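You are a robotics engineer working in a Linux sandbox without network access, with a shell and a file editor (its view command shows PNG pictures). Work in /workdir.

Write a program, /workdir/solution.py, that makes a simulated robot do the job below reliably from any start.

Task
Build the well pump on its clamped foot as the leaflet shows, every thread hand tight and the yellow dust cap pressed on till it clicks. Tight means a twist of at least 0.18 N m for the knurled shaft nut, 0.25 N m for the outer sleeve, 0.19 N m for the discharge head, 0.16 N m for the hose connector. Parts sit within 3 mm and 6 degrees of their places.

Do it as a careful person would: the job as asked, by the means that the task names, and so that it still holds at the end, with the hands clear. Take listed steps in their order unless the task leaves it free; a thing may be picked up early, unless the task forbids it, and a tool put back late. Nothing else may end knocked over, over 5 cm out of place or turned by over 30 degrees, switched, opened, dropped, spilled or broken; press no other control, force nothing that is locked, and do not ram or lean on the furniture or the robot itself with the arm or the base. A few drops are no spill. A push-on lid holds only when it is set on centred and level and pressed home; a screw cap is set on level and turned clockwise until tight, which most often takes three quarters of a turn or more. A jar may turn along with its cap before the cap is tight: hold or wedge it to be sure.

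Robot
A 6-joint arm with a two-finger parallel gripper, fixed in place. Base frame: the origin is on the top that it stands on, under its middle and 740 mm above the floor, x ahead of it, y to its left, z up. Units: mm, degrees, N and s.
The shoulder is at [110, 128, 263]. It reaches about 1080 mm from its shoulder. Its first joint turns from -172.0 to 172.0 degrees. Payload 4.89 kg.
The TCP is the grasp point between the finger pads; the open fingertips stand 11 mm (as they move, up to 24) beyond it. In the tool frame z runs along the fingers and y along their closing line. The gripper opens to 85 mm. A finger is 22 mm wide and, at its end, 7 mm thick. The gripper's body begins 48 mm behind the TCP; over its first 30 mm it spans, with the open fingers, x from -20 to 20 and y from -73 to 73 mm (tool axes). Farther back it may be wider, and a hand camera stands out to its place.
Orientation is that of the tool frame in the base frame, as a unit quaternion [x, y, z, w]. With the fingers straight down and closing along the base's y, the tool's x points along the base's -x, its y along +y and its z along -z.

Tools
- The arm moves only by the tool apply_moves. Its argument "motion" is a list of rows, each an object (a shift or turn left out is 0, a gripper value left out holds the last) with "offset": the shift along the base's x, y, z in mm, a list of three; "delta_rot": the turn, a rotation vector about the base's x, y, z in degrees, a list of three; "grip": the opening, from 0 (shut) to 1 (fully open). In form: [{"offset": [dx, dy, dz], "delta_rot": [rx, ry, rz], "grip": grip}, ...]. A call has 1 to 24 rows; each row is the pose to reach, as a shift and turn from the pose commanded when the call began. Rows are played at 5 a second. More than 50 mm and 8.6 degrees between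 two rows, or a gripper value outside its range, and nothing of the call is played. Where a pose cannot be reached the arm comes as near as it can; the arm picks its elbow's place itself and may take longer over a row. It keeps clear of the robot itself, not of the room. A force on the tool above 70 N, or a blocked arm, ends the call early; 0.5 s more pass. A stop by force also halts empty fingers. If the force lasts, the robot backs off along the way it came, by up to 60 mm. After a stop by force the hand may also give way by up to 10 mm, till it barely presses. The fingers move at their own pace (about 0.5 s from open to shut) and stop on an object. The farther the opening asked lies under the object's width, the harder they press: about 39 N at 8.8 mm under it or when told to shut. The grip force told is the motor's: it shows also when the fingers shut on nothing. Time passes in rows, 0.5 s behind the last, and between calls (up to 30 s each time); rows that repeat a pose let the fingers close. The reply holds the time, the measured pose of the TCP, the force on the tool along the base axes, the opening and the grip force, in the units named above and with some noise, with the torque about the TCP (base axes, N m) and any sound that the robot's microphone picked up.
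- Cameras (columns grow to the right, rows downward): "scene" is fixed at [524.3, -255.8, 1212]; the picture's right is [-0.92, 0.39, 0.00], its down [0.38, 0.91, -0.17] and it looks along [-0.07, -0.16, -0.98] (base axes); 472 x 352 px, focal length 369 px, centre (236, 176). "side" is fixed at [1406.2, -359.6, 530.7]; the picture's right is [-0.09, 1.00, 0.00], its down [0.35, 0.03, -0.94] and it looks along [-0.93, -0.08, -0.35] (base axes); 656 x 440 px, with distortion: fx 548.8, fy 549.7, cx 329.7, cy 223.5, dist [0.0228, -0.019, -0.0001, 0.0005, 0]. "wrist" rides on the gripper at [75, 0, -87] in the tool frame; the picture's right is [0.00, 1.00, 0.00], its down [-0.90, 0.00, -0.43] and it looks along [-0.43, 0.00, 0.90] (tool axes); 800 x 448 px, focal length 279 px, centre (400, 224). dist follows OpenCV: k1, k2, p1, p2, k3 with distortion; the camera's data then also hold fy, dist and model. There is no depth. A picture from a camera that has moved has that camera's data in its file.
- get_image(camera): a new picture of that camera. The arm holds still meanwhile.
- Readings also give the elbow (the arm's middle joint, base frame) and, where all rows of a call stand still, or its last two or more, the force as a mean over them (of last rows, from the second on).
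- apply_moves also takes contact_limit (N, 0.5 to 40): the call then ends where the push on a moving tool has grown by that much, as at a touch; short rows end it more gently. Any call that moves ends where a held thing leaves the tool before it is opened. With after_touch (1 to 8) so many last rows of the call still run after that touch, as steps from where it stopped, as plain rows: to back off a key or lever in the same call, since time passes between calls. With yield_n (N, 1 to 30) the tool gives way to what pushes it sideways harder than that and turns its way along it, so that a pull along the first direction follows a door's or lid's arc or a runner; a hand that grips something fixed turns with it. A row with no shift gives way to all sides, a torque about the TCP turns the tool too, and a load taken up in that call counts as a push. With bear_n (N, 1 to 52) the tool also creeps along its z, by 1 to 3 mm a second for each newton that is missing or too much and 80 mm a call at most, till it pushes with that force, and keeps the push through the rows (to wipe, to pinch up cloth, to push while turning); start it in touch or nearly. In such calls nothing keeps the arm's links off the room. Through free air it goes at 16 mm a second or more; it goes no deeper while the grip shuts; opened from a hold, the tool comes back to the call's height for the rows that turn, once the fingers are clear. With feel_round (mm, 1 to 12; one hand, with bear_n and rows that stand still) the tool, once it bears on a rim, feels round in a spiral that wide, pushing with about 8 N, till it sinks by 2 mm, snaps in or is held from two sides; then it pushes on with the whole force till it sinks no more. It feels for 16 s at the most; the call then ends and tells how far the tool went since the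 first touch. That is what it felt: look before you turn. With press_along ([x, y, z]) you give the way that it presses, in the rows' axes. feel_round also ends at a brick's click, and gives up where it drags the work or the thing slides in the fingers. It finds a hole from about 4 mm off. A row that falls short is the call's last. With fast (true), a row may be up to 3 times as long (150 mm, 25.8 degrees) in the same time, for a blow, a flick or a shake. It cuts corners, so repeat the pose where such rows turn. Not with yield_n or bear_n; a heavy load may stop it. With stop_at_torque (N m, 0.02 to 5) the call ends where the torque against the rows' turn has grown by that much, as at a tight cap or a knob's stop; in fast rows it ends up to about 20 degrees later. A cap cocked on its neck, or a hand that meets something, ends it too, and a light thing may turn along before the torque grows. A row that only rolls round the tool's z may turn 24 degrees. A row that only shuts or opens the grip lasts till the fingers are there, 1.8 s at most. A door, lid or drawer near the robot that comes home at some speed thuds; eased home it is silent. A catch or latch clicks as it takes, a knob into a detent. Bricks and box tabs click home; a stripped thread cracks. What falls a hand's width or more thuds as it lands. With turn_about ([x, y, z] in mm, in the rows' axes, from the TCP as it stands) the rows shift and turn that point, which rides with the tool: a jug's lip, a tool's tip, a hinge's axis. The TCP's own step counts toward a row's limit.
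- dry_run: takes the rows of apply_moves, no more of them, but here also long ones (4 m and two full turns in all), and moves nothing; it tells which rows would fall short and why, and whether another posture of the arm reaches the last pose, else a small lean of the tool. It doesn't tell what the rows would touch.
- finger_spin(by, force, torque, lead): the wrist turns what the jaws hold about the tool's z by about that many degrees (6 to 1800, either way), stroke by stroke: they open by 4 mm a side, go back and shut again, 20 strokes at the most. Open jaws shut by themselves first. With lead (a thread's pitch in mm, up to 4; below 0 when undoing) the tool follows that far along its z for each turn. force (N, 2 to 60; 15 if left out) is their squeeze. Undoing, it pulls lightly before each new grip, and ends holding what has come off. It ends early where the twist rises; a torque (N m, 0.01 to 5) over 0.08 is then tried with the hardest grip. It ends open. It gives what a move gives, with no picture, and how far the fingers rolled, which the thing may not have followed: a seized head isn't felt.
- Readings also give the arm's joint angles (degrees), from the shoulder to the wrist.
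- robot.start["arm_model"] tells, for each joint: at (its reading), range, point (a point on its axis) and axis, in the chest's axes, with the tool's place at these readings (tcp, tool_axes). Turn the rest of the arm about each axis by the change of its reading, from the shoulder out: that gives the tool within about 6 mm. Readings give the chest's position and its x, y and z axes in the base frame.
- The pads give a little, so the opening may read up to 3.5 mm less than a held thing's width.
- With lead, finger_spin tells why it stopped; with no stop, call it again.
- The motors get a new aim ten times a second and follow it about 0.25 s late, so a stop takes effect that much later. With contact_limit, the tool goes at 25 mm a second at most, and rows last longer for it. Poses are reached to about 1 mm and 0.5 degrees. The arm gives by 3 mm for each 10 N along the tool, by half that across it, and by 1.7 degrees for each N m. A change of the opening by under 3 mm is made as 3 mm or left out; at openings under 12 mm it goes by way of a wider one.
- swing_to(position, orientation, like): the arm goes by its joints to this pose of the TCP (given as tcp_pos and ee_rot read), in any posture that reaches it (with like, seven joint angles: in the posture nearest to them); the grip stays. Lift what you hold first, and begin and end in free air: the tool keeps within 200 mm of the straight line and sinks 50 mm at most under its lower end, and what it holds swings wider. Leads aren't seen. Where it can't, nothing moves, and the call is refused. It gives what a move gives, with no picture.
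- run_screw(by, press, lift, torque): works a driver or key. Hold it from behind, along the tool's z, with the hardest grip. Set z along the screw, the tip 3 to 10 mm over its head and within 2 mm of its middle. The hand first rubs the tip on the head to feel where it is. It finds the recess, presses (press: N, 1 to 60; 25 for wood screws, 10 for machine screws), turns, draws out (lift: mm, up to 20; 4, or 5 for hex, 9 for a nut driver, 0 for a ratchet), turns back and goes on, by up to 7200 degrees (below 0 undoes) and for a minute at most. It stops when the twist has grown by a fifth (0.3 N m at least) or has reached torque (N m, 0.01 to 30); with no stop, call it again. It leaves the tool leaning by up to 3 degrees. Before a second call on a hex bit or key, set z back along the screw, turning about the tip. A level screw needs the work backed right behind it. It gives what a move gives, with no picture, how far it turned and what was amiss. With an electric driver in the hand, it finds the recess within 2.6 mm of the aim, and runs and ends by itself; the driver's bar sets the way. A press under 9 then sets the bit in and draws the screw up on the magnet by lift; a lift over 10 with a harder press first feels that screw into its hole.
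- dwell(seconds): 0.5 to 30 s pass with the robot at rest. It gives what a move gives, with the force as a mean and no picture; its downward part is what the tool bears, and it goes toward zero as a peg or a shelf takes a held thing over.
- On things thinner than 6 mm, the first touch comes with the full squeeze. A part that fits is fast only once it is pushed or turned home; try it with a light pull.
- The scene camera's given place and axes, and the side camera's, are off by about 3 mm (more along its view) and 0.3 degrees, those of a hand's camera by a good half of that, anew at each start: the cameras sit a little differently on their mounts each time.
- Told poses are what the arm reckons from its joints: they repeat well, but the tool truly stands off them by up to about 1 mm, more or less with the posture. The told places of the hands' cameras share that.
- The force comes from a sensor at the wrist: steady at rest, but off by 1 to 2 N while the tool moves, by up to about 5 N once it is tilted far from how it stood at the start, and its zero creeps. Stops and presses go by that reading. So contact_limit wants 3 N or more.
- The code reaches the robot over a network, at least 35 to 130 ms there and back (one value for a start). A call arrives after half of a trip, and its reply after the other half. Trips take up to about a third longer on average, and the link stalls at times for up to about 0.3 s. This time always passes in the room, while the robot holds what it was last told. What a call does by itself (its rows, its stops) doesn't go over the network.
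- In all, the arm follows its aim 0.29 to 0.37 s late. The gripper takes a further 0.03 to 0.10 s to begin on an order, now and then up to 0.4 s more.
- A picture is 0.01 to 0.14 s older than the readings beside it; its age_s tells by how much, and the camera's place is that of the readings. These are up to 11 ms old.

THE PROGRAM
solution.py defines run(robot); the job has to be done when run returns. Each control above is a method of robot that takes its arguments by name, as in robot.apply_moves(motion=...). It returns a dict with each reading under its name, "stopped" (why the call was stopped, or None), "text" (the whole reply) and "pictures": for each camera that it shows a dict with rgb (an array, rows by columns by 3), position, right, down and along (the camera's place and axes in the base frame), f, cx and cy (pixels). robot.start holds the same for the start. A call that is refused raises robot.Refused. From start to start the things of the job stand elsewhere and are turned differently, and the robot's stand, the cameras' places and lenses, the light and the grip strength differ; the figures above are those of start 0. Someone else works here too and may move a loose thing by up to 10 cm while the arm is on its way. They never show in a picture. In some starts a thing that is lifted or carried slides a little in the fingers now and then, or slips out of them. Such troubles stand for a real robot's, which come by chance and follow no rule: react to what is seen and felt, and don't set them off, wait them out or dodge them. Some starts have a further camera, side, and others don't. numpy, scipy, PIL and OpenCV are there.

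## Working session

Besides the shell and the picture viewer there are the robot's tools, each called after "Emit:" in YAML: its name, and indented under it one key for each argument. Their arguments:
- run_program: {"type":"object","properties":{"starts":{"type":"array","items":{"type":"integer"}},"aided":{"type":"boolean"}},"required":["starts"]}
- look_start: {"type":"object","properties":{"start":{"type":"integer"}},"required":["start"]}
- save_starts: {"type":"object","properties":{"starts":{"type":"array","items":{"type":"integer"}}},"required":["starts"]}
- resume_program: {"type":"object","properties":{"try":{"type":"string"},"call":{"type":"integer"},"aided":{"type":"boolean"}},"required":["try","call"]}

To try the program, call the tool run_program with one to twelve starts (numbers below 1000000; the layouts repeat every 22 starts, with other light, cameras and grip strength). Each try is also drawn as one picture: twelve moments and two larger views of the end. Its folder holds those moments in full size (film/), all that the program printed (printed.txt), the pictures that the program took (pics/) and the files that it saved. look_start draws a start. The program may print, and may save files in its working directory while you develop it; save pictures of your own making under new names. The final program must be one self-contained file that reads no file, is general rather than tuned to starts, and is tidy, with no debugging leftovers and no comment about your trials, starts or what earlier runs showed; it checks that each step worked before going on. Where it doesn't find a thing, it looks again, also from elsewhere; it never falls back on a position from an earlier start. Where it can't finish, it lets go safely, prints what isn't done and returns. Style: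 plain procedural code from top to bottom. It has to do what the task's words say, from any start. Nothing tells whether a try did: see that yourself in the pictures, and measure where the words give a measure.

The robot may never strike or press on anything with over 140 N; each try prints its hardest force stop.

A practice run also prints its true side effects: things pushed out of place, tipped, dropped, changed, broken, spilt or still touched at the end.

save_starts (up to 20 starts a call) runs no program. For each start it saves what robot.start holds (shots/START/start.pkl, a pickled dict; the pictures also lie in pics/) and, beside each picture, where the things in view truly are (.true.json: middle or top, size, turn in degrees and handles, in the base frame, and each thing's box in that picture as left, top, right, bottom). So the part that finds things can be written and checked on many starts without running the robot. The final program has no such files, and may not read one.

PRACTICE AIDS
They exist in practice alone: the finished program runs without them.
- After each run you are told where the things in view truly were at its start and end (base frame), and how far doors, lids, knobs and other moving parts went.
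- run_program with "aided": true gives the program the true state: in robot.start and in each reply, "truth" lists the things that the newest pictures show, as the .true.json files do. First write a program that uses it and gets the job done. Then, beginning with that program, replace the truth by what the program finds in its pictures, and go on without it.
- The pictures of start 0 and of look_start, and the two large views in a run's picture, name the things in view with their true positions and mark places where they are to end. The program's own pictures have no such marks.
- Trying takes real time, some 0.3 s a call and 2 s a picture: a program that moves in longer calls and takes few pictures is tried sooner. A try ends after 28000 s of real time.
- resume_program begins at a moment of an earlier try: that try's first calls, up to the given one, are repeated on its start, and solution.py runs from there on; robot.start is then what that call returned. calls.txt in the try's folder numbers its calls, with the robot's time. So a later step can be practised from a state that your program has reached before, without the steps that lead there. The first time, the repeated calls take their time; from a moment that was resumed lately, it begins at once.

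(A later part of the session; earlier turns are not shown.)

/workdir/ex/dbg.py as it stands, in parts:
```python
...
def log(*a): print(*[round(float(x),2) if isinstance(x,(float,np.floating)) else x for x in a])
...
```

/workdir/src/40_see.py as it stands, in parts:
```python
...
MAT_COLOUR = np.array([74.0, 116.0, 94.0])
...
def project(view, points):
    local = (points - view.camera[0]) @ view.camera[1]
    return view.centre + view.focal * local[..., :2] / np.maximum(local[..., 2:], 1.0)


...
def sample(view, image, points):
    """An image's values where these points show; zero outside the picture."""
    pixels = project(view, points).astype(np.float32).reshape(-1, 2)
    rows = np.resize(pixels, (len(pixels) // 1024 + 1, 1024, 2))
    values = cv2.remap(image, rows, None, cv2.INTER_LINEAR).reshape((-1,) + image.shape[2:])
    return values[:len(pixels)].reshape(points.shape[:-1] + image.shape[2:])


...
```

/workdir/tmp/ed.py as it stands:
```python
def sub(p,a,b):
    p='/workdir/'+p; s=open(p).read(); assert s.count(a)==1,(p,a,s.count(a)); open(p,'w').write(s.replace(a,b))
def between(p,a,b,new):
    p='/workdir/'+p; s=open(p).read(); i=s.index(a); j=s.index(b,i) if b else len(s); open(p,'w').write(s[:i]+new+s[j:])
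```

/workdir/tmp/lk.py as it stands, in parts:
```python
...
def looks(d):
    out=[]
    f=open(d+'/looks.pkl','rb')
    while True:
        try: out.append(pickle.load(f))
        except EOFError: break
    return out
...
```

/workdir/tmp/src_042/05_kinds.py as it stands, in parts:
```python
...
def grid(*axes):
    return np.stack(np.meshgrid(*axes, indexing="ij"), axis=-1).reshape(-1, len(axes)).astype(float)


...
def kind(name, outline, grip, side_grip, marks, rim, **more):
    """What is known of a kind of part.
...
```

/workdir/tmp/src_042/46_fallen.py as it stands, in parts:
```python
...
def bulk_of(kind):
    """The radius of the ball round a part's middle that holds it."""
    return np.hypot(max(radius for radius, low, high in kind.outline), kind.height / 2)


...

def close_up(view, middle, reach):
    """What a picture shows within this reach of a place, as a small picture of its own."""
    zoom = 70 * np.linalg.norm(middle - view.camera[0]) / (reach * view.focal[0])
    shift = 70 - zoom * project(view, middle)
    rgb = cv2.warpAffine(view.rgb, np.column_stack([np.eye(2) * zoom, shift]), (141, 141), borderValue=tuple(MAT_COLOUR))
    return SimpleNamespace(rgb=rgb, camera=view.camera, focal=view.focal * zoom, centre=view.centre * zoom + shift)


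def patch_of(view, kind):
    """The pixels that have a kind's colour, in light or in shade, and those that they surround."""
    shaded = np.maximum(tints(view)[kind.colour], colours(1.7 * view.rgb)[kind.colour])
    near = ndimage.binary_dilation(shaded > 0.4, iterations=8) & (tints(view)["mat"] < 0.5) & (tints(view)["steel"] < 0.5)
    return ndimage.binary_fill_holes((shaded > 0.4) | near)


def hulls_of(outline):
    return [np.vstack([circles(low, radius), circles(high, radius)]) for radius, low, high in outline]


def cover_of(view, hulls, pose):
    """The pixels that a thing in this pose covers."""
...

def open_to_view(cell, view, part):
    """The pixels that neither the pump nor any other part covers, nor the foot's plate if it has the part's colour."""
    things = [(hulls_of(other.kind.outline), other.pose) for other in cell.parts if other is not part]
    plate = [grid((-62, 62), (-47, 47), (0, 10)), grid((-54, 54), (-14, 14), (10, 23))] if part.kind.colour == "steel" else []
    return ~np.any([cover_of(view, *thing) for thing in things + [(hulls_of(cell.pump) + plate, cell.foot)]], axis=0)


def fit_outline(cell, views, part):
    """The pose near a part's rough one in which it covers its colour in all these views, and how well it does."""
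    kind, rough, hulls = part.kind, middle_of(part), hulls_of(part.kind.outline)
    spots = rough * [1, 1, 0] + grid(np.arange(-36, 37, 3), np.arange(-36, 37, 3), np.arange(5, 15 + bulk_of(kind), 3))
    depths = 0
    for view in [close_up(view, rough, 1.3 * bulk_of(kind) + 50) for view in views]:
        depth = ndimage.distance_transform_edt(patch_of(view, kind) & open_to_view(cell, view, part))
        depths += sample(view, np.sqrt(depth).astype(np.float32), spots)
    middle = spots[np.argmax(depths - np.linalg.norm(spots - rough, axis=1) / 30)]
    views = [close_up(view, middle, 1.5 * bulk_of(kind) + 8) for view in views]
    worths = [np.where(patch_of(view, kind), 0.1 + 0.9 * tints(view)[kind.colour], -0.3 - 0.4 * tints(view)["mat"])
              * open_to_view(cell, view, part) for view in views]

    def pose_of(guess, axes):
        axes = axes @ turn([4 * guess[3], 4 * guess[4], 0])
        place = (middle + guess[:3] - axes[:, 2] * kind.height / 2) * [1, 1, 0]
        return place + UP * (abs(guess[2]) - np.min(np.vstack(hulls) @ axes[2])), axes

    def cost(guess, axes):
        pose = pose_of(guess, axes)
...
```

```bash
cd /workdir && cat > tmp/v145.py <<'EOF'
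import sys,pickle,numpy as np,cv2
exec(open('/workdir/tmp/lk.py').read())
L=[]
with open('runs/043_start145/looks.pkl','rb') as f:
    while True:
        try: L.append(pickle.load(f))
        except EOFError: break
print(len(L)); 
rows=[]
for l in (L[0],L[1],L[-1]):
    row=[]
    for v in l['views']:
        v.rgb=v.rgb.astype(np.float32)
        c=close_up(v,np.array([332.8,-457.7,10]),45)
        im=cv2.resize(np.clip(c.rgb,0,255).astype(np.uint8),(400,400),interpolation=cv2.INTER_CUBIC)
        row.append(im); print(v.camera[0])
    rows.append(np.hstack(row[:3]))
print(L[0]['foot'])
cv2.imwrite('tmp/v145.png',np.vstack(rows)[...,::-1])
EOF
python3 tmp/v145.py; cat tmp/lk.py; sed -n 1,400p runs/043_start145/calls.txt | awk 'NR>=205 && NR<=275' | cut -c1-140
```

```text
runs/035_start19 up bearing spider ([550.0, -454.0, 6.0], 0) 3
runs/035_start19 flipped bearing spider ([473.0, -361.0, 6.0], 180) 3
runs/035_start19 up dust cap None 3
runs/035_start19 flipped dust cap None 3
runs/035_start19 up shaft bush ([546.0, -176.0, 9.0], 0) 3
runs/035_start19 flipped shaft bush ([600.0, -169.0, 12.0], 90) 3
runs/035_start19 up discharge head ([209.0, -245.0, 18.0], 0) 2
runs/035_start19 flipped discharge head ([553.0, -196.0, 18.0], 0) 3
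runs/035_start19 up knurled shaft nut ([586.0, -236.0, 5.0], 0) 3
runs/035_start19 flipped knurled shaft nut None 3
runs/035_start19 up stage impeller None 3
runs/035_start19 flipped stage impeller None 3
runs/035_start19 up diffuser bowl None 3
runs/035_start19 flipped diffuser bowl None 3
runs/035_start19 up strainer ring None 3
runs/035_start19 flipped strainer ring None 3
runs/035_start19 up valve poppet None 3
runs/035_start19 flipped valve poppet None 3
runs/035_start2 up bearing spider ([663.0, -616.0, 6.0], 0) 3
runs/035_start2 up dust cap None 3
runs/035_start2 flipped dust cap None 3
runs/035_start2 up shaft bush ([669.0, -407.0, 9.0], 0) 3
runs/035_start2 flipped shaft bush ([388.0, -469.0, 12.0], 90) 3
runs/035_start2 up discharge head ([100.0, -259.0, 18.0], 0) 2
runs/035_start2 flipped discharge head ([430.0, -300.0, 26.0], 110) 3
runs/035_start2 up knurled shaft nut ([356.0, -262.0, 5.0], 0) 3
runs/035_start2 flipped knurled shaft nut ([359.0, -435.0, 5.0], 180) 3
runs/035_start2 up stage impeller ([575.0, -334.0, 5.0], 0) 3
runs/035_start2 flipped stage impeller None 3
runs/035_start2 up diffuser bowl None 3
runs/035_start2 flipped diffuser bowl None 3
runs/035_start2 up strainer ring None 3
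runs/035_start2 flipped strainer ring None 3
runs/035_start2 up valve poppet None 3
runs/035_start2 flipped valve poppet None 3
runs/035_start2 up bearing spider None 3
runs/035_start2 flipped bearing spider None 3
runs/035_start20 up bearing spider ([153.0, -573.0, 6.0], 0) 3
runs/035_start20 flipped bearing spider ([433.0, 70.0, 6.0], 180) 3
runs/035_start20 up dust cap None 3
runs/035_start20 flipped dust cap None 3
runs/035_start20 up shaft bush ([273.0, -756.0, 9.0], 0) 3
runs/035_start20 flipped shaft bush ([463.0, -99.0, 12.0], 90) 3
runs/035_start20 up discharge head ([73.0, -333.0, 17.0], 0) 2
runs/035_start20 flipped discharge head ([306.0, -503.0, 26.0], 110) 3
runs/035_start20 up knurled shaft nut ([360.0, -84.0, 5.0], 0) 3
runs/035_start20 up stage impeller ([418.0, -469.0, 5.0], 0) 3
runs/035_start20 flipped stage impeller ([455.0, -472.0, 5.0], 180) 3
runs/035_start20 up diffuser bowl ([410.0, -368.0, 10.0], 0) 3
runs/035_start20 flipped diffuser bowl None 3
runs/035_start20 up strainer ring None 3
runs/035_start20 flipped strainer ring None 3
runs/035_start20 up valve poppet None 3
runs/035_start20 flipped valve poppet None 3
runs/035_start20 up knurled shaft nut None 3
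runs/035_start20 flipped knurled shaft nut None 3
runs/035_start21 up bearing spider ([596.0, -284.0, 6.0], 0) 3
runs/035_start21 flipped bearing spider ([245.0, -345.0, 6.0], 0) 2
runs/035_start21 up dust cap None 3
runs/035_start21 flipped dust cap None 0
18
[ 366.12 -475.67  249.4 ]
[ 515.37 -480.56  229.65]
[ 395.57 -332.96  229.25]
[ 293.03 -610.02  228.95]
[ 333.22 -452.82  249.9 ]
[ 484.26 -452.32  229.15]
[ 257.48 -583.64  229.54]
[ 334.32 -453.42  249.7 ]
[ 484.57 -453.02  228.95]
[ 257.88 -583.84  229.35]
(array([ 299.92, -408.82,    0.  ]), array([[ 0.01, -1.  ,  0.  ],
       [ 1.  ,  0.01,  0.  ],
       [ 0.  ,  0.  ,  1.  ]]))
from tb import *
load_src(globals())
def looks(d):
    out=[]
    f=open(d+'/looks.pkl','rb')
    while True:
        try: out.append(pickle.load(f))
        except EOFError: break
    return out
def crop(v,m,half=45,size=150):
    c=project(v,np.array(m,float)); d=np.linalg.norm(v.camera[0]-m); h=half*v.focal[0]/d
    g=np.linspace(-h,h,size); X,Y=np.meshgrid(c[0]+g,c[1]+g)
    return gain(cv2.remap(v.rgb,X.astype(np.float32),Y.astype(np.float32),cv2.INTER_CUBIC),1.15)
if __name__=='__main__':
    for d in sorted(glob.glob('runs/035*')):
        if not os.path.exists(d+'/looks.pkl'): continue
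        L=looks(d); ims=[]
        for l in L:
            print(d,l['tag'],l['name'],l['truth'] and (l['truth']['centre'],l['truth']['tilt']),len(l['views']))
            V=([l['top']] if l['top'] is not None else [])+l['views']
            row=[crop(v,l['middle'],40,130) for v in V]
            row+= [np.zeros_like(row[0])]*(4-len(row)) if row else [np.zeros((130,130,3),np.uint8)]*4
            cv2.putText(row[0],l['tag'][:2]+' '+l['name'].split()[-1],(2,12),0,.45,(255,255,0))
            ims+=row
        save('lk'+d.split('start')[1],tile(ims,8))
205 355.8 s apply_moves
206 357.0 s apply_moves
207 359.5 s apply_moves
208 361.1 s apply_moves
209 362.9 s apply_moves
210 364.4 s apply_moves
211 365.7 s apply_moves
212 368.9 s apply_moves
213 369.9 s apply_moves
214 370.9 s apply_moves
215 371.9 s apply_moves
216 372.8 s apply_moves
217 373.8 s apply_moves
218 374.8 s apply_moves
219 375.8 s apply_moves
220 376.8 s apply_moves
221 377.8 s apply_moves
222 378.8 s apply_moves
223 379.8 s apply_moves
224 381.4 s apply_moves
225 386.2 s apply_moves
226 387.4 s apply_moves
227 387.5 s get_image
228 389.0 s apply_moves
229 391.6 s apply_moves
230 393.0 s apply_moves
231 394.2 s apply_moves
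232 394.4 s get_image
233 395.8 s apply_moves
234 400.2 s apply_moves
235 401.4 s apply_moves
236 405.0 s apply_moves
237 406.6 s apply_moves
238 408.2 s apply_moves
239 412.1 s apply_moves
240 413.3 s apply_moves
241 413.4 s get_image
242 414.9 s apply_moves
243 417.5 s apply_moves
244 418.9 s apply_moves
245 420.1 s apply_moves
246 420.3 s get_image
247 421.7 s apply_moves
248 424.4 s apply_moves
249 425.6 s apply_moves
250 428.6 s apply_moves
251 430.0 s apply_moves
252 431.4 s apply_moves
253 435.6 s apply_moves
254 436.8 s apply_moves
255 437.0 s get_image
256 438.5 s apply_moves
257 441.1 s apply_moves
258 442.5 s apply_moves
259 443.7 s apply_moves
260 443.8 s get_image
261 445.3 s apply_moves
262 447.3 s apply_moves
263 448.7 s apply_moves
264 450.3 s apply_moves
265 453.2 s apply_moves
266 454.4 s apply_moves
267 454.5 s get_image
268 456.8 s apply_moves
269 458.0 s apply_moves
270 458.1 s get_image
271 460.9 s apply_moves
272 462.1 s apply_moves
273 462.2 s get_image
274 464.3 s apply_moves
275 465.5 s apply_moves
```

View /workdir/tmp/v145.png

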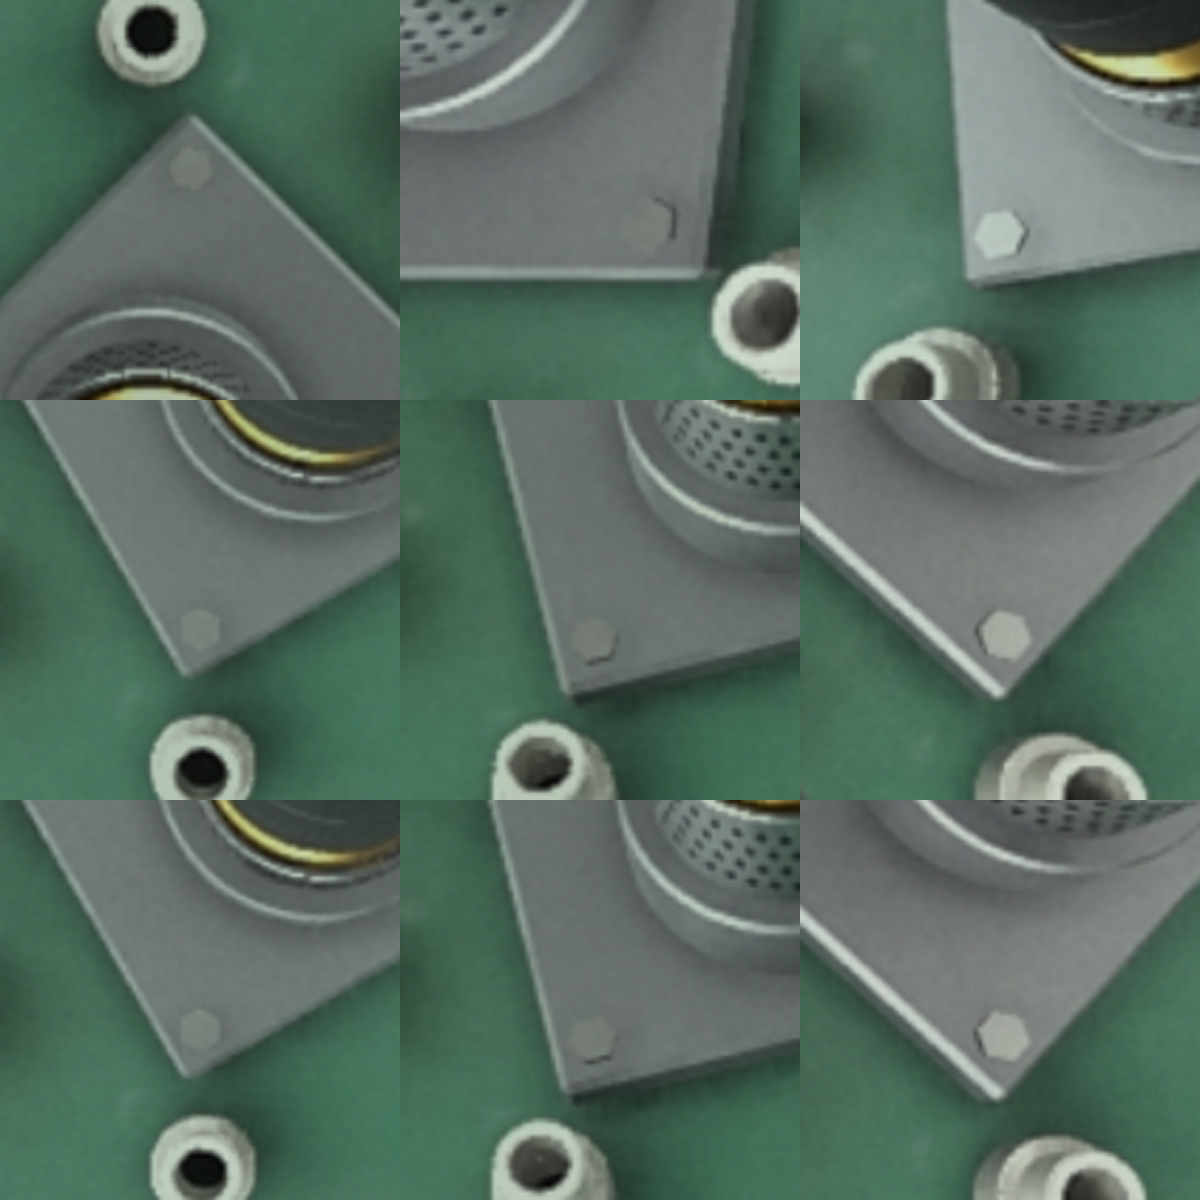

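```bash
cd /workdir && cat tmp/tb.py | head -60; cat tmp/ed.py; for f in runs/0*/looks.pkl; do echo -n "$(dirname $f | sed 's/runs\///') "; done; echo; grep -h "left the tool" runs/03[89]_*/printed.txt runs/04[13]_*/printed.txt | grep part | cut -c1-90
```

```text
def sub(p,a,b):
    p='/workdir/'+p; s=open(p).read(); assert s.count(a)==1,(p,a,s.count(a)); open(p,'w').write(s.replace(a,b))
def between(p,a,b,new):
    p='/workdir/'+p; s=open(p).read(); i=s.index(a); j=s.index(b,i) if b else len(s); open(p,'w').write(s[:i]+new+s[j:])
034_start19 034_start2 034_start20 034_start21 035_start19 035_start2 035_start20 035_start21 036_start12 036_start19 036_start20 036_start21 036_start3 036_start5 037_start12 037_start19 037_start20 037_start21 037_start3 037_start7 038_start100 038_start107 038_start108 038_start109 038_start112 038_start114 038_start115 038_start116 038_start117 039_start118 039_start119 039_start123 039_start124 039_start126 039_start128 039_start131 041_start129 041_start130 041_start136 041_start137 041_start138 041_start139 041_start150 043_start140 043_start145 043_start146 043_start147 043_start149 043_start151 043_start166 043_start172 
    t 408.4 part [  77.  -134.7  169.6] F [0.2, 1.1, -1.1] g 39.1 0.0 the held thing left 
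    t 788.4 part [ 149.6 -140.9  188.8] F [0.1, 0.8, -1.1] g 46.5 0.1 the held thing left 
    t 1034.2 part [-221.3  -27.1  176.4] F [0.2, 0.4, -1.4] g 30.4 0.1 the held thing left
    t 464.6 part [105.8 -92.  171.5] F [0.4, -0.3, 0.3] g 14.4 0.0 the held thing left the
    t 303.0 part [  35.3 -407.8  108.5] F [1.5, 0.4, -1.2] g 28.4 0.2 the held thing left 
    t 599.3 part [ -29.6 -212.1  190.7] F [-1.8, 0.6, -2.2] g 12.0 0.0 the held thing left
    t 899.4 part [258.  -31.2  49.7] F [0.7, -0.5, 0.0] g 30.4 0.2 the held thing left the
    t 1137.9 part [208.9 153.5  32.1] F [-0.6, -0.3, 0.2] g 9.1 0.1 the held thing left th
    t 1346.6 part [233.6 144.4  70.9] F [0.8, -1.1, -1.5] g 8.4 0.0 the held thing left th
    t 366.8 part [  67.5 -277.9  124.3] F [-0.8, -2.2, 0.4] g 38.8 0.0 the held thing left
    t 1102.3 part [-135.3  -74.4  180.6] F [1.9, -0.7, -1.0] g 8.7 0.1 the held thing left
    t 1200.3 part [159.7 205.8  49.6] F [1.3, -0.4, -1.2] g 8.8 0.1 the held thing left th
    t 417.1 part [ 137.6 -500.8   49.2] F [-2.2, 0.9, -1.8] g 39.1 0.2 the held thing left
    t 599.0 part [ 72.3 163.3  50.5] F [0.3, 0.3, 0.1] g 14.1 0.0 the held thing left the 
   {'contact_limit': 10} t 515.1 part [  0.5   0.2 130.6] F [0.3, 0.6, 3.3] g 11.5 0.3 the
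    t 120.2 part [104.9 -86.4  58.1] F [-0.5, -1.1, -1.7] g 46.4 0.1 the held thing left t
    t 503.5 part [  74.6 -147.4  106.2] F [0.1, -0.1, -0.7] g 39.2 0.0 the held thing left
    t 82.5 part [ 176.4 -162.9   49.6] F [0.2, -0.7, 1.0] g 46.1 0.0 the held thing left t
    t 426.4 part [ 107.2 -490.9   49.9] F [-0.9, -1.9, -0.6] g 28.5 0.1 the held thing lef
    t 876.0 part [-170.6  139.8  194. ] F [-1.1, 1.4, 0.5] g 46.1 0.0 the held thing left 
    t 933.9 part [260.7 -36.4  50.2] F [-0.4, 0.2, 0.7] g 30.4 0.2 the held thing left the
    t 91.5 part [  90.1 -198.9   49.4] F [-0.3, 1.1, 1.1] g 46.1 0.0 the held thing left t
    t 821.0 part [  -4.  -248.8   50.5] F [-0.3, -0.9, 1.0] g 46.4 0.1 the held thing left
    t 355.9 part [ 352.3 -217.    48.8] F [-1.6, -1.5, -1.4] g 39.1 0.0 the held thing lef
    t 560.1 part [ 65.9 -34.  203. ] F [-1.3, -1.2, -1.1] g 39.1 0.0 the held thing left t
    t 1281.5 part [ 117.8 -173.5  151.9] F [-0.3, -0.2, -1.2] g 9.2 0.2 the held thing lef
    t 447.3 part [ 67.6 -64.8 168.4] F [-1.0, 1.4, -1.2] g 12.0 0.1 the held thing left th
    t 249.4 part [ 44.5 -46.8 190.5] F [1.0, 0.2, -0.6] g 28.4 0.1 the held thing left the
    t 1197.6 part [210.2 153.6  49.6] F [0.7, -0.2, -0.3] g 8.5 0.1 the held thing left th
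    t 738.5 part [ 13.9 -71.1 217.5] F [0.6, -1.6, -0.8] g 39.1 0.1 the held thing left thcat: tmp/tb.py: No such file or directory
```

```bash
cd /workdir && find . -name tb.py | head; cat $(find . -name tb.py | head -1) | head -50; python3 - <<'EOF'
import sys; print(sys.path)
EOF
```

```text
./tb.py
import json,pickle,numpy as np,cv2,glob,os
from scipy.spatial.transform import Rotation as Rot
def loadpic(path):
    p=json.load(open(path[:-4]+'.json'))
    for k in ('position','right','down','along'): p[k]=np.array(p[k],float)
    p['rgb']=cv2.imread(path)[:,:,::-1].copy()
    return p
def start(i): return pickle.load(open(f'/workdir/shots/{i}/start.pkl','rb'))
def truth(i):
    th={}
    for c in ('scene','side','wrist'):
        try: t=json.load(open(f'/workdir/shots/{i}/pics/000_{c}.true.json'))['things']
        except Exception as e: continue
        for x in t: th[(x['name'],tuple(x['centre']))]=x
    return list(th.values())
def ray(p,u,v):
    x=(u-p['cx'])/p['f']; y=(v-p['cy'])/p.get('fy',p['f'])
    d=p['right']*x+p['down']*y+p['along']
    return d/np.linalg.norm(d)
def onz(p,u,v,z):
    d=ray(p,u,v); return p['position']+d*(z-p['position'][2])/d[2]
def proj(p,X):
    d=np.asarray(X,float)-p['position']; z=d@p['along']
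    return np.stack([p['cx']+p['f']*(d@p['right'])/z,p['cy']+p.get('fy',p['f'])*(d@p['down'])/z],-1)
def tri(obs):
    A=np.zeros((3,3));b=np.zeros(3)
    for p,u,v in obs:
        d=ray(p,u,v);M=np.eye(3)-np.outer(d,d);A+=M;b+=M@p['position']
    return np.linalg.solve(A,b)
def save(name,rgb): cv2.imwrite('/workdir/tmp/'+name+'.png',np.ascontiguousarray(rgb[:,:,::-1]))
def tile(ims,cols):
    h=max(i.shape[0] for i in ims);w=max(i.shape[1] for i in ims)
    rows=(len(ims)+cols-1)//cols
    m=np.zeros((rows*h,cols*w,3),np.uint8)
    for k,i in enumerate(ims): m[k//cols*h:k//cols*h+i.shape[0],k%cols*w:k%cols*w+i.shape[1]]=i
    return m
def ortho(p,c,z,half,res=0.2):
    n=int(round(half/res)); g=np.arange(-n,n+1)*res
    X,Y=np.meshgrid(c[0]+g,c[1]-g)
    uv=proj(p,np.stack([X,Y,np.full_like(X,z)],-1)).astype(np.float32)
    return cv2.remap(p['rgb'],uv[...,0],uv[...,1],cv2.INTER_CUBIC)
def gain(i,k=1.4): return np.clip(i*float(k),0,255).astype(np.uint8)
def up(i,k): return cv2.resize(i,None,fx=k,fy=k,interpolation=cv2.INTER_CUBIC)
def pics(run,cam='wrist'):
    d=sorted(glob.glob(f'/workdir/runs/{run:03d}_*'))[0]
    return [loadpic(f) for f in sorted(glob.glob(d+f'/pics/*{cam}.png'))]
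from scipy.optimize import least_squares
from scipy import ndimage as ndi
def corrected(p,k):
    M=np.stack([p['right'],p['down'],p['along']],1)
```

```bash
cd /workdir && cp -r src tmp/src_043 && cat > tmp/e1.py <<'EOF'
import sys; sys.path.insert(0,'/workdir/tmp')
from ed import sub,between
between('src/46_fallen.py','def close_up(','def patch_of(','''def close_up(view, middle, reach):
    """What a picture shows within this reach of a place, as a small picture of its own."""
    zoom = 70 * np.linalg.norm(middle - view.camera[0]) / (reach * view.focal[0])
    shift = 70 - zoom * project(view, middle)
    warp = np.column_stack([np.eye(2) * zoom, shift])
    return SimpleNamespace(rgb=cv2.warpAffine(view.rgb, warp, (141, 141), borderValue=tuple(MAT_COLOUR)),
                           open=cv2.warpAffine(view.open.astype(np.float32), warp, (141, 141)) > 0.5,
                           camera=view.camera, focal=view.focal * zoom, centre=view.centre * zoom + shift)


''')
between('src/46_fallen.py','def open_to_view(','def fit_outline(','''def open_to_view(cell, view, part):
    """The pixels that show neither the pump, nor any other part, nor the bare plate of the foot."""
    things = [(hulls_of(other.kind.outline), other.pose) for other in cell.parts if other is not part]
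    covered = np.any([cover_of(view, *thing) for thing in things + [(hulls_of(cell.pump), cell.foot)]], axis=0)
    plate = cover_of(view, [grid((-62, 62), (-47, 47), (0, 10)), grid((-54, 54), (-14, 14), (10, 23))], cell.foot) & ~covered
    if plate.any() and part.kind.colour != "steel":
        shades = np.log(view.rgb + 10)
        unlike = np.linalg.norm(shades - np.median(shades[plate], axis=0), axis=2) > 0.5
        plate &= ~ndimage.binary_opening(unlike, iterations=2)
    return ~(covered | plate)


''')
sub('src/46_fallen.py','''    depths = 0
    for view in [close_up(view, rough, 1.3 * bulk_of(kind) + 50) for view in views]:
        depth = ndimage.distance_transform_edt(patch_of(view, kind) & open_to_view(cell, view, part))
        depths += sample(view, np.sqrt(depth).astype(np.float32), spots)
''','''    depths = 0
    for view in views:
        view.open = open_to_view(cell, view, part)
        wide = close_up(view, rough, 1.3 * bulk_of(kind) + 50)
        depth = ndimage.distance_transform_edt(patch_of(wide, kind) & wide.open)
        depths += sample(wide, np.sqrt(depth).astype(np.float32), spots)
''')
sub('src/46_fallen.py','''              * open_to_view(cell, view, part) for view in views]''','''              * view.open for view in views]''')
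EOF
python3 tmp/e1.py; grep -n -A6 "def load_src" tb.py
cat > tmp/cmpfit.py <<'EOF'
import sys,glob,pickle,copy,numpy as np,cv2
from types import SimpleNamespace as NS
from multiprocessing import Pool
def load(d):
    g={}
    exec(''.join(l for f in sorted(glob.glob(d+'/*.py')) for l in open(f) if '#DBG' not in l),g); return g
A,B=load(sys.argv[1]),load('src')
lim=float(sys.argv[2])
def looks(p):
    out=[];f=open(p,'rb')
    while True:
        try: out.append(pickle.load(f))
        except EOFError: return out
def job(p):
    out=[]
    for n,l in enumerate(looks(p)):
        if 'pump' not in l or len(l['views'])<2 or np.linalg.norm((l['middle']-l['foot'][0])[:2])>lim: continue
        if ('145' in p or '146' in p) and n>3: continue
        res=[]
        for g in (A,B):
            K={k.name:k for k in g['KINDS']}
            part=NS(kind=K[l['name']],pose=l['pose'])
            cell=NS(parts=[NS(kind=K[a],pose=b) for a,b in l['others']],foot=l['foot'],pump=l['pump'])
            V=[NS(**{**vars(v),'rgb':v.rgb.astype(np.float32)}) for v in l['views']]
            part.pose,m=g['fit_outline'](cell,V,part)
            res.append((g['middle_of'](part),g['tilt_of'](part),m))
        d=np.linalg.norm(res[0][0]-res[1][0])
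        out.append('%s %d %s r%.0f | %s %.0f %.2f | %s %.0f %.2f %s'%(p.split('/')[1],n,l['name'].split()[-1],np.linalg.norm((l['middle']-l['foot'][0])[:2]),res[0][0].round(),res[0][1],res[0][2],res[1][0].round(),res[1][1],res[1][2],'<<<' if d>2 else ''))
    return out
with Pool(2) as P:
    for o in P.imap(job,sorted(glob.glob('runs/0*/looks.pkl'))):
        for s in o: print(s,flush=True)
EOF
OMP_NUM_THREADS=1 python3 tmp/cmpfit.py tmp/src_043 150
```

```text
98:def load_src(G):
99-    exec(''.join(open(f).read() for f in sorted(glob.glob('/workdir/src/*.py'))+['/workdir/ex/dbg.py']),G)
034_start2 1 cap r143 | [ 152. -323.    9.] 180 0.90 | [ 152. -323.    9.] 180 0.90 
035_start19 1 spider r148 | [ 473. -360.    6.] 0 0.95 | [ 473. -360.    6.] 0 0.95 
035_start19 4 bush r122 | [ 547. -176.    9.] 0 0.88 | [ 547. -176.    9.] 0 0.88 
035_start19 7 head r124 | [ 554. -196.   18.] 0 0.91 | [ 554. -196.   18.] 0 0.91 
035_start2 1 cap r142 | [ 152. -323.    9.] 180 0.92 | [ 152. -323.    9.] 180 0.92 
035_start2 6 head r140 | [ 431. -300.   27.] 111 0.90 | [ 431. -300.   27.] 111 0.90 
035_start2 7 nut r71 | [ 356. -263.    5.] 0 0.93 | [ 356. -263.    5.] 0 0.93 
035_start2 15 poppet r140 | [ 270. -152.   17.] 0 0.92 | [ 270. -152.   17.] 0 0.92 
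035_start20 7 head r94 | [ 307. -500.   27.] 100 0.83 | [ 306. -501.   27.] 103 0.92 
035_start20 9 impeller r132 | [ 418. -469.    5.] 180 0.91 | [ 418. -469.    5.] 180 0.91 
035_start20 11 bowl r118 | [ 410. -368.   10.] 0 0.87 | [ 410. -368.   10.] 0 0.87 
035_start20 13 ring r113 | [ 307. -296.   11.] 0 0.88 | [ 307. -296.   11.] 0 0.88 
035_start20 14 ring r98 | [ 417. -412.   11.] 180 0.86 | [ 417. -412.   11.] 180 0.86 
035_start20 16 poppet r135 | [ 381. -300.    9.] 102 0.79 | [ 381. -300.    9.] 102 0.79 
035_start20 18 nut r135 | [ 388. -496.    5.] 180 0.92 | [ 388. -496.    5.] 180 0.92 
036_start12 0 nut r84 | [ 137. -486.    5.] 180 0.87 | [ 137. -486.    5.] 180 0.88 
036_start12 8 ring r119 | [ 120. -293.   20.] 160 0.89 | [ 120. -293.   20.] 160 0.89 
036_start20 94 impeller r101 | [ 205. -444.    5.] 180 0.92 | [ 205. -444.    5.] 180 0.92 
036_start20 99 connector r138 | [ 206. -335.   35.] 149 0.00 | [ 206. -356.   33.] 43 0.00 <<<
036_start21 4 bowl r102 | [606. -63.  15.] 13 0.90 | [606. -63.  16.] 14 0.91 
036_start21 5 bowl r102 | [606. -63.  16.] 166 0.90 | [606. -63.  16.] 15 0.91 
036_start21 8 poppet r126 | [613. -27.  17.] 0 0.89 | [613. -27.  17.] 0 0.89 
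036_start21 9 head r149 | [617.   2.  18.] 0 0.90 | [617.   2.  18.] 0 0.90 
036_start3 0 sleeve r71 | [ 340. -535.   62.] 0 0.81 | [ 339. -535.   62.] 0 0.81 
036_start3 1 sleeve r83 | [ 339. -533.   62.] 0 0.71 | [ 339. -534.   62.] 1 0.70 
036_start3 2 sleeve r71 | [ 340. -535.   62.] 0 0.80 | [ 339. -535.   62.] 0 0.80 
036_start3 3 sleeve r89 | [ 338. -533.   62.] 1 0.70 | [ 338. -533.   62.] 1 0.71 
036_start3 4 sleeve r71 | [ 339. -534.   62.] 0 0.81 | [ 339. -534.   62.] 0 0.81 
036_start3 5 sleeve r91 | [ 338. -533.   62.] 0 0.71 | [ 338. -534.   62.] 0 0.71 
036_start3 7 sleeve r76 | [ 339. -534.   62.] 1 0.79 | [ 339. -534.   62.] 1 0.78 
036_start3 8 sleeve r68 | [ 339. -534.   62.] 0 0.69 | [ 339. -534.   62.] 0 0.71 
036_start3 9 sleeve r86 | [ 339. -533.   62.] 0 0.71 | [ 338. -533.   62.] 1 0.71 
036_start3 11 sleeve r75 | [ 339. -534.   62.] 1 0.79 | [ 339. -534.   62.] 0 0.79 
036_start3 12 sleeve r79 | [ 339. -533.   62.] 0 0.68 | [ 339. -533.   63.] 1 0.72 
036_start3 13 sleeve r86 | [ 339. -533.   62.] 0 0.71 | [ 338. -533.   62.] 180 0.71 
036_start3 15 sleeve r76 | [ 339. -534.   62.] 180 0.79 | [ 339. -534.   62.] 1 0.79 
036_start3 16 sleeve r71 | [ 339. -534.   62.] 0 0.69 | [ 339. -533.   62.] 1 0.71 
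036_start3 17 sleeve r85 | [ 338. -533.   62.] 0 0.70 | [ 338. -533.   62.] 1 0.71 
036_start3 19 sleeve r114 | [348.   7. 948.] 120 0.00 | [  81. -572.  396.] 64 0.00 <<<
036_start3 20 sleeve r76 | [ 340. -533.   62.] 0 0.76 | [ 340. -534.   62.] 1 0.76 
036_start3 21 sleeve r87 | [ 339. -533.   62.] 0 0.71 | [ 338. -533.   62.] 1 0.71 
036_start3 22 sleeve r85 | [ 339. -533.   62.] 1 0.71 | [ 339. -533.   62.] 1 0.71 
036_start3 24 sleeve r76 | [ 339. -534.   62.] 0 0.78 | [ 339. -534.   62.] 0 0.78 
036_start3 25 sleeve r80 | [ 340. -533.   62.] 0 0.68 | [ 339. -533.   62.] 0 0.71 
036_start3 26 sleeve r86 | [ 339. -533.   62.] 1 0.70 | [ 339. -533.   62.] 1 0.70 
036_start3 28 sleeve r76 | [ 339. -534.   62.] 179 0.79 | [ 339. -534.   62.] 1 0.79 
036_start3 29 sleeve r19 | [ 276. -420.   82.] 15 0.06 | [ 278. -418.   82.] 14 0.06 <<<
036_start3 30 sleeve r76 | [ 340. -534.   63.] 1 0.75 | [ 340. -534.   63.] 1 0.75 
036_start3 31 sleeve r64 | [ 340. -534.   62.] 0 0.70 | [ 340. -533.   62.] 0 0.70 
036_start3 32 sleeve r115 | [ 239. -492.   73.] 90 0.26 | [ 448. -372.  418.] 15 0.00 <<<
036_start3 33 sleeve r23 | [ 324. -474.   31.] 89 0.47 | [ 325. -475.   30.] 90 0.47 
036_start3 34 bowl r135 | [ 282. -564.   10.] 180 0.85 | [ 282. -564.   10.] 180 0.85 
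036_start3 35 bowl r135 | [ 282. -564.   10.] 180 0.86 | [ 282. -564.   10.] 180 0.86 
036_start3 36 poppet r129 | [ 178. -383.   22.] 17 0.00 | [ 178. -383.   22.] 17 0.00 
036_start3 37 poppet r135 | [ 176. -395.   21.] 14 0.00 | [ 176. -395.   21.] 14 0.00 
036_start3 38 poppet r132 | [ 179. -378.   18.] 6 0.00 | [ 179. -378.   18.] 6 0.00 
036_start3 39 poppet r138 | [ 173. -391.   21.] 14 0.00 | [ 173. -391.   21.] 14 0.00 
036_start3 40 poppet r130 | [ 180. -380.   18.] 6 0.00 | [ 180. -380.   18.] 6 0.00 
036_start3 41 poppet r137 | [ 175. -392.   21.] 14 0.00 | [ 175. -392.   21.] 14 0.00 
036_start3 42 poppet r131 | [ 180. -378.   18.] 6 0.00 | [ 180. -378.   18.] 6 0.00 
036_start3 43 poppet r137 | [ 175. -391.   21.] 14 0.00 | [ 174. -394.   21.] 14 0.00 <<<
036_start3 44 poppet r130 | [ 180. -380.   18.] 6 0.00 | [ 180. -380.   18.] 6 0.00 
036_start3 45 poppet r137 | [ 175. -391.   21.] 14 0.00 | [ 175. -391.   21.] 14 0.00 
036_start3 46 poppet r130 | [ 181. -380.   18.] 6 0.00 | [ 181. -380.   18.] 6 0.00 
036_start3 47 poppet r137 | [ 175. -391.   21.] 14 0.00 | [ 175. -391.   21.] 14 0.00 
036_start3 48 poppet r130 | [ 180. -380.   18.] 6 0.00 | [ 180. -380.   18.] 6 0.00 
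036_start3 49 poppet r137 | [ 174. -395.   21.] 14 0.00 | [ 174. -395.   21.] 14 0.00 
036_start3 50 poppet r130 | [ 180. -380.   18.] 6 0.00 | [ 180. -380.   18.] 6 0.00 
036_start3 51 poppet r136 | [ 175. -395.   21.] 14 0.00 | [ 175. -395.   21.] 14 0.00 
036_start3 52 poppet r131 | [ 176. -381.   19.] 6 0.00 | [ 176. -381.   19.] 6 0.00 
036_start3 54 impeller r139 | [ 420. -481.    5.] 0 0.92 | [ 420. -481.    5.] 0 0.92 
036_start5 1 bush r127 | [ 524. -260.    9.] 180 0.87 | [ 524. -260.    9.] 180 0.87 
036_start5 2 bush r127 | [ 524. -257.   11.] 71 0.88 | [ 524. -257.   11.] 71 0.88 
036_start5 3 bush r127 | [ 523. -260.    9.] 0 0.88 | [ 523. -260.    9.] 0 0.88 
036_start5 5 cap r88 | [432. -65.   9.] 180 0.89 | [432. -65.   9.] 180 0.89 
036_start5 7 poppet r120 | [ 348. -109.   17.] 0 0.92 | [ 348. -109.   17.] 0 0.92 
036_start5 8 connector r112 | [ 558. -117.   22.] 0 0.84 | [ 558. -117.   22.] 0 0.84 
037_start12 0 ring r84 | [ 133. -425.   30.] 86 0.11 | [ 132. -425.   30.] 94 0.08 
037_start12 5 ring r84 | [  41. -385.   40.] 115 0.00 | [  41. -385.   40.] 115 0.00 
037_start12 17 ring r84 | [ 130. -420.   39.] 84 0.06 | [ 128. -421.   39.] 103 0.11 <<<
037_start12 23 ring r84 | [ 133. -420.   36.] 95 0.05 | [ 133. -420.   36.] 85 0.05 
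037_start19 0 bowl r107 | [ 502. -294.   10.] 180 0.87 | [ 502. -294.   10.] 180 0.87 
037_start19 4 spider r114 | [ 493. -312.    6.] 180 0.93 | [ 493. -312.    6.] 180 0.93 
037_start19 5 bush r135 | [ 557. -172.    9.] 180 0.86 | [ 557. -172.    9.] 180 0.86 
037_start21 0 ring r110 | [ 608.  -83. 1142.] 47 0.00 | [ 825. -383. 2473.] 133 0.00 <<<
037_start21 6 ring r136 | [646.  63.  33.] 168 0.00 | [635.  94.  41.] 155 0.00 <<<
037_start21 11 ring r134 | [624.  54.  29.] 36 0.00 | [627.  94.  35.] 153 0.00 <<<
037_start21 17 ring r75 | [ 514. -130.   31.] 80 0.00 | [ 532. -117.   28.] 38 0.00 <<<
037_start21 18 ring r35 | [ 614. -161.   86.] 83 0.00 | [ 543. -118.   30.] 125 0.47 <<<
037_start21 23 ring r136 | [517. 166.  36.] 50 0.00 | [618. 145.  53.] 149 0.00 <<<
037_start21 29 ring r72 | [ 516. -124.   31.] 102 0.00 | [ 513. -122.   35.] 102 0.00 <<<
037_start21 35 ring r135 | [615. 121.  36.] 176 0.00 | [615. 121.  36.] 176 0.00 
037_start7 1 bowl r134 | [ 176. -471.   10.] 180 0.89 | [ 176. -471.   10.] 180 0.89 
037_start7 2 bowl r145 | [ 324. -555.   10.] 180 0.88 | [ 324. -555.   10.] 180 0.88 
037_start7 3 bowl r145 | [ 323. -555.   10.] 180 0.88 | [ 323. -555.   10.] 180 0.88 
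038_start100 2 cap r76 | [  36. -371.    9.] 180 0.85 | [  36. -370.    9.] 180 0.85 
038_start100 3 cap r75 | [  36. -371.    9.] 180 0.85 | [  36. -371.    9.] 180 0.85 
038_start100 4 cap r75 | [  36. -371.    9.] 180 0.85 | [  36. -371.    9.] 180 0.86 
038_start100 5 cap r75 | [  36. -371.    9.] 180 0.85 | [  36. -371.    9.] 180 0.85 
038_start100 6 cap r75 | [  36. -371.    9.] 180 0.84 | [  36. -370.    9.] 180 0.85 
038_start100 7 cap r75 | [  36. -371.    9.] 0 0.85 | [  36. -371.    9.] 180 0.85 
038_start100 8 cap r76 | [  36. -371.    9.] 180 0.85 | [  36. -371.    9.] 180 0.85 
038_start109 0 connector r72 | [479. -36.  17.] 96 0.84 | [479. -36.  17.] 95 0.84 
039_start131 0 ring r137 | [ 615. -188.   11.] 0 0.85 | [ 615. -188.   11.] 0 0.85 
043_start140 2 spider r144 | [ 559. -212.    6.] 180 0.94 | [ 559. -212.    6.] 180 0.94 
043_start145 0 bush r97 | [ 333. -451.   13.] 160 0.71 | [ 367. -477.    9.] 180 0.87 <<<
043_start145 1 bush r54 | [ 333. -458.   11.] 170 0.68 | [ 367. -477.    9.] 180 0.92 <<<
043_start145 2 bush r97 | [ 333. -451.   13.] 160 0.71 | [ 367. -477.    9.] 180 0.87 <<<
043_start145 3 bush r54 | [ 333. -458.   11.] 169 0.68 | [ 367. -477.    9.] 180 0.93 <<<
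043_start146 2 impeller r56 | [ 273. -452.    5.] 0 0.79 | [ 268. -440.   19.] 55 0.13 <<<
043_start146 3 impeller r54 | [ 274. -453.    6.] 179 0.79 | [ 268. -439.   19.] 55 0.15 <<<
043_start147 0 connector r141 | [ 571. -230.   17.] 95 0.73 | [ 571. -230.   17.] 95 0.73 
043_start166 0 spider r146 | [ 137. -550.    6.] 180 0.91 | [ 137. -550.    6.] 180 0.91 
```

```bash
cd /workdir && ./pr 043_start147 170 | grep -n -B8 -A12 "70 N\|above 70\|force on the tool" | head -60; echo ======; ./pr 043_start166 150 | grep -v "^rim\|^PICK\|grip\|top\|pressed\|^dry" | awk '/DONE 9/{f=1} f' | head -70
```

```text
16-rim [ 2.43 -0.99 -5.25] 0.96
17-PICK [ 496.25 -380.75   26.58] 310.0 -25.0 19.91
18-  picking stage impeller [ 491.99 -375.67    0.  ]
19-  grip [-0.52  0.99  0.  ] 0.88 40.2 42.9 y 0.58
20-   L12 t 153.7 part [  0.6   0.1 129.7] F [1.5, -0.8, -7.0] g 40.2 42.0 TOUCH 
21-   pushed t 157.5 part [ 0.2  0.2 61.2] F [0.1, 0.9, 12.1] g 40.2 42.9  
22-   L4 t 167.8 [432.0, -221.0, 97.6] F [0.5, -0.8, 0.2] g 19.5 0.1 TOUCH 
23-  top 4.08
24:    t 171.0 [431.3, -220.7, 93.7] F [0.6, -0.7, -0.1] g 19.5 0.1 the force on the tool passed its limit at 70 N (the readings are from after the stop) 
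25-  pressed -0.02 [-3.9  7.  36.8] 0
26-== DONE 2 t 183.2
27-rim [ -0.92   2.39 -10.  ] 0.99
28-PICK [ 642.28 -170.36   26.51] 330.0 -25.0 19.98
29-  picking diffuser bowl [ 637.17 -167.42    0.  ]
30-  grip [-0.49  1.22  0.  ] 1.0 50.7 43.2 y 1.35
31-   L6 t 207.5 part [ 0.4  0.1 53.9] F [0.8, -0.4, 1.2] g 50.7 43.1 TOUCH 
32-== DONE 3 t 210.8
33-rim [ 0.31  0.88 -5.25] 0.96
34-PICK [ 596.94 -441.27   26.58] 260.0 -25.0 18.98
35-  picking stage impeller [ 598.09 -434.74    0.  ]
36-  grip [-0.75  0.9   0.  ] 0.81 40.2 42.4 y 0.73
======
== DONE 9 t 694.3
no route [  98.94 -417.74  190.22] [  12.85 -772.59  137.32]
no route [  98.94 -417.74  190.22] [  10.09 -772.01  137.32]
no route [  98.94 -417.74  190.22] [   2.27 -768.85  137.32]
  picking bearing spider [  18.49 -738.22    0.  ]
no route [  17.47 -744.02   75.01] [  99.67 -417.46  193.1 ]
RETRY
PUT [ 250.08 -694.07    0.  ] 26.76 tilt 0.17
   L5 t 720.7 part [ 149.7 -283.6   -0.1] F [1.1, -1.7, 0.6] g 50.7 39.9 TOUCH 
  picking bearing spider [ 250.08 -694.99    0.  ]
    t 738.5 part [ 13.9 -71.1 217.5] F [0.6, -1.6, -0.8] g 39.1 0.1 the held thing left the tool ['heard: thud']
RETRY
LOST bearing spider
8 sle 0.99/-1 hea 0.99/-1 spi 0.98/-1 bus 0.95/-1 pop 0.92/-1 nut 0.89/-1 cap 0.84/-1 con 0.81/-1
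EXAMINED bearing spider [ 136.71 -550.45    6.03] tilt 0.08 low 0.0 match 0.91 4
  picking bearing spider [ 136.92 -551.39    0.  ]
   L6 t 815.5 part [  0.   -0.2 122.2] F [0.3, -1.8, 0.8] g 50.3 39.7 TOUCH 
== DONE 10 t 818.2
  picking shaft bush [ 123.39 -711.67    0.  ]
   L10 t 847.0 part [ -0.1   0.3 129.3] F [0.7, -1.6, 0.7] g 24.1 40.0 TOUCH 
   pushed t 848.1 part [ -0.3  -0.6 127.4] F [1.2, 1.5, 18.2] g 24.1 39.6  
   L4 t 854.3 [99.8, -413.6, 171.1] F [0.3, -2.3, 0.7] g 12.9 0.0 TOUCH 
== DONE 11 t 867.9
  picking knurled shaft nut [ 136.32 -487.67    0.  ]
PUT [  73.9  -646.52    0.  ] 26.41 tilt 0.17
   L5 t 885.9 part [ -26.5 -235.8    0. ] F [0.4, -2.0, 0.7] g 25.8 39.7 TOUCH 
  picking knurled shaft nut [  73.76 -647.42    0.  ]
   L6 t 911.5 part [ -0.   -0.7 150. ] F [0.4, -1.1, -0.1] g 25.8 40.3 TOUCH 
   spin t 964.7 [100.8, -411.1, 172.5] F [0.3, -0.9, -0.9] g 38.8 0.1  ['fingers rolled: 720.0']
   spin t 1018.1 [100.3, -411.0, 170.3] F [0.4, -0.8, -0.7] g 38.8 0.0  ['fingers rolled: 720.0']
   spin t 1071.5 [100.7, -410.6, 168.2] F [0.8, -1.2, -0.5] g 38.8 0.0  ['fingers rolled: 720.0']
   spin t 1088.0 [100.1, -411.9, 167.7] F [1.3, -0.8, -0.6] g 38.8 0.1 TWIST ['fingers rolled: 56.0']
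  twist [0.19 0.28 0.27 0.28] 0.27 -0.01 25.8
   L4 t 1109.0 [100.6, -410.2, 177.2] F [0.7, -1.4, 0.7] g 11.6 0.2 TOUCH 
== DONE 12 t 1110.1
band [ 277.01 -508.33  254.77] 0.16
  picking outer sleeve [ 293.3  -448.51   29.5 ]
PUT [ 258.92 -604.5     0.  ] 24.47 tilt 0.11
   L5 t 1128.4 part [ 159.1 -194.1   -0.2] F [0.4, 0.1, -3.2] g 57.5 39.9 TOUCH 
  picking outer sleeve [ 258.54 -604.27    0.  ]
   L6 t 1157.7 part [-0.6 -0.6 49.7] F [1.1, -0.9, -2.8] g 58.1 39.8 TOUCH 
   spin t 1212.7 [100.5, -411.2, 162.5] F [0.9, -1.0, -0.7] g 72.4 0.1  ['fingers rolled: 720.0']
   spin t 1272.4 [100.4, -411.4, 160.8] F [0.7, -0.6, -0.9] g 72.4 0.0 TWIST ['fingers rolled: 691.0']
  twist [-0.06  0.56  0.21  0.97] 0.82 0.0 58.1
   L4 t 1293.1 [100.3, -411.4, 188.9] F [1.1, -0.7, 0.9] g 50.3 0.0 TOUCH 
== DONE 13 t 1294.2
  picking discharge head [ 273.55 -336.41    0.  ]
   L8 t 1314.6 part [ -0.8  -1.3 163.4] F [-1.3, -3.4, -2.6] g 42.8 40.0 TOUCH 
   spin t 1370.0 [100.3, -411.0, 200.9] F [0.4, -0.4, -1.2] g 63.9 0.0  ['fingers rolled: 720.0']
   spin t 1408.4 [100.6, -411.0, 198.9] F [1.1, -0.5, -1.0] g 64.3 0.0 TWIST ['fingers rolled: 331.0']
  twist [0.26 0.35 0.36] 0.32 -0.01 42.8
   L4 t 1428.3 [100.3, -411.1, 218.0] F [1.0, 0.0, 0.5] g 28.6 0.1 TOUCH 
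== DONE 14 t 1429.4
  picking valve poppet [ 291.49 -208.24    0.  ]
   L12 t 1451.3 part [ -0.    0.4 174. ] F [0.5, -0.6, 0.4] g 11.9 39.3 TOUCH 
== DONE 15 t 1454.0
  picking hose connector [ 178.94 -431.44   16.  ]
PUT [ 258.92 -604.5     0.  ] 22.35 tilt 89.98
   L5 t 1479.7 part [ 147.1 -212.    15.8] F [0.5, -0.3, -1.4] g 37.7 39.7 TOUCH 
EXAMINED hose connector [ 259.17 -602.84   16.03] tilt 108.44 low -0.08 match 0.74 4
  picking hose connector [ 247.87 -619.82   22.83]
PUT [ 258.92 -604.5     0.  ] 24.6 tilt 0.16
   L5 t 1526.5 part [ 159.  -195.     3.3] F [0.0, 0.0, -1.0] g 20.7 39.5 TOUCH 
EXAMINED hose connector [ 255.79 -609.58   21.62] tilt 0.51 low 0.01 match 0.85 4
  picking hose connector [ 256.13 -609.51    0.  ]
   L6 t 1575.5 part [ -0.2  -0.3 193.4] F [0.6, -0.1, 0.5] g 20.7 39.8 TOUCH 
   spin t 1627.8 [100.2, -410.9, 233.4] F [0.5, -1.0, -1.1] g 32.0 0.1  ['fingers rolled: 720.0']
   spin t 1663.8 [100.3, -411.3, 232.4] F [0.9, -0.6, -0.7] g 31.6 0.1 TWIST ['fingers rolled: 331.0']
  flats 20.0
  twist [0.19 0.19 0.19 0.21 0.23 0.25 0.26 0.26 0.29 0.3  0.29] 0.29 0.01 32.0
```

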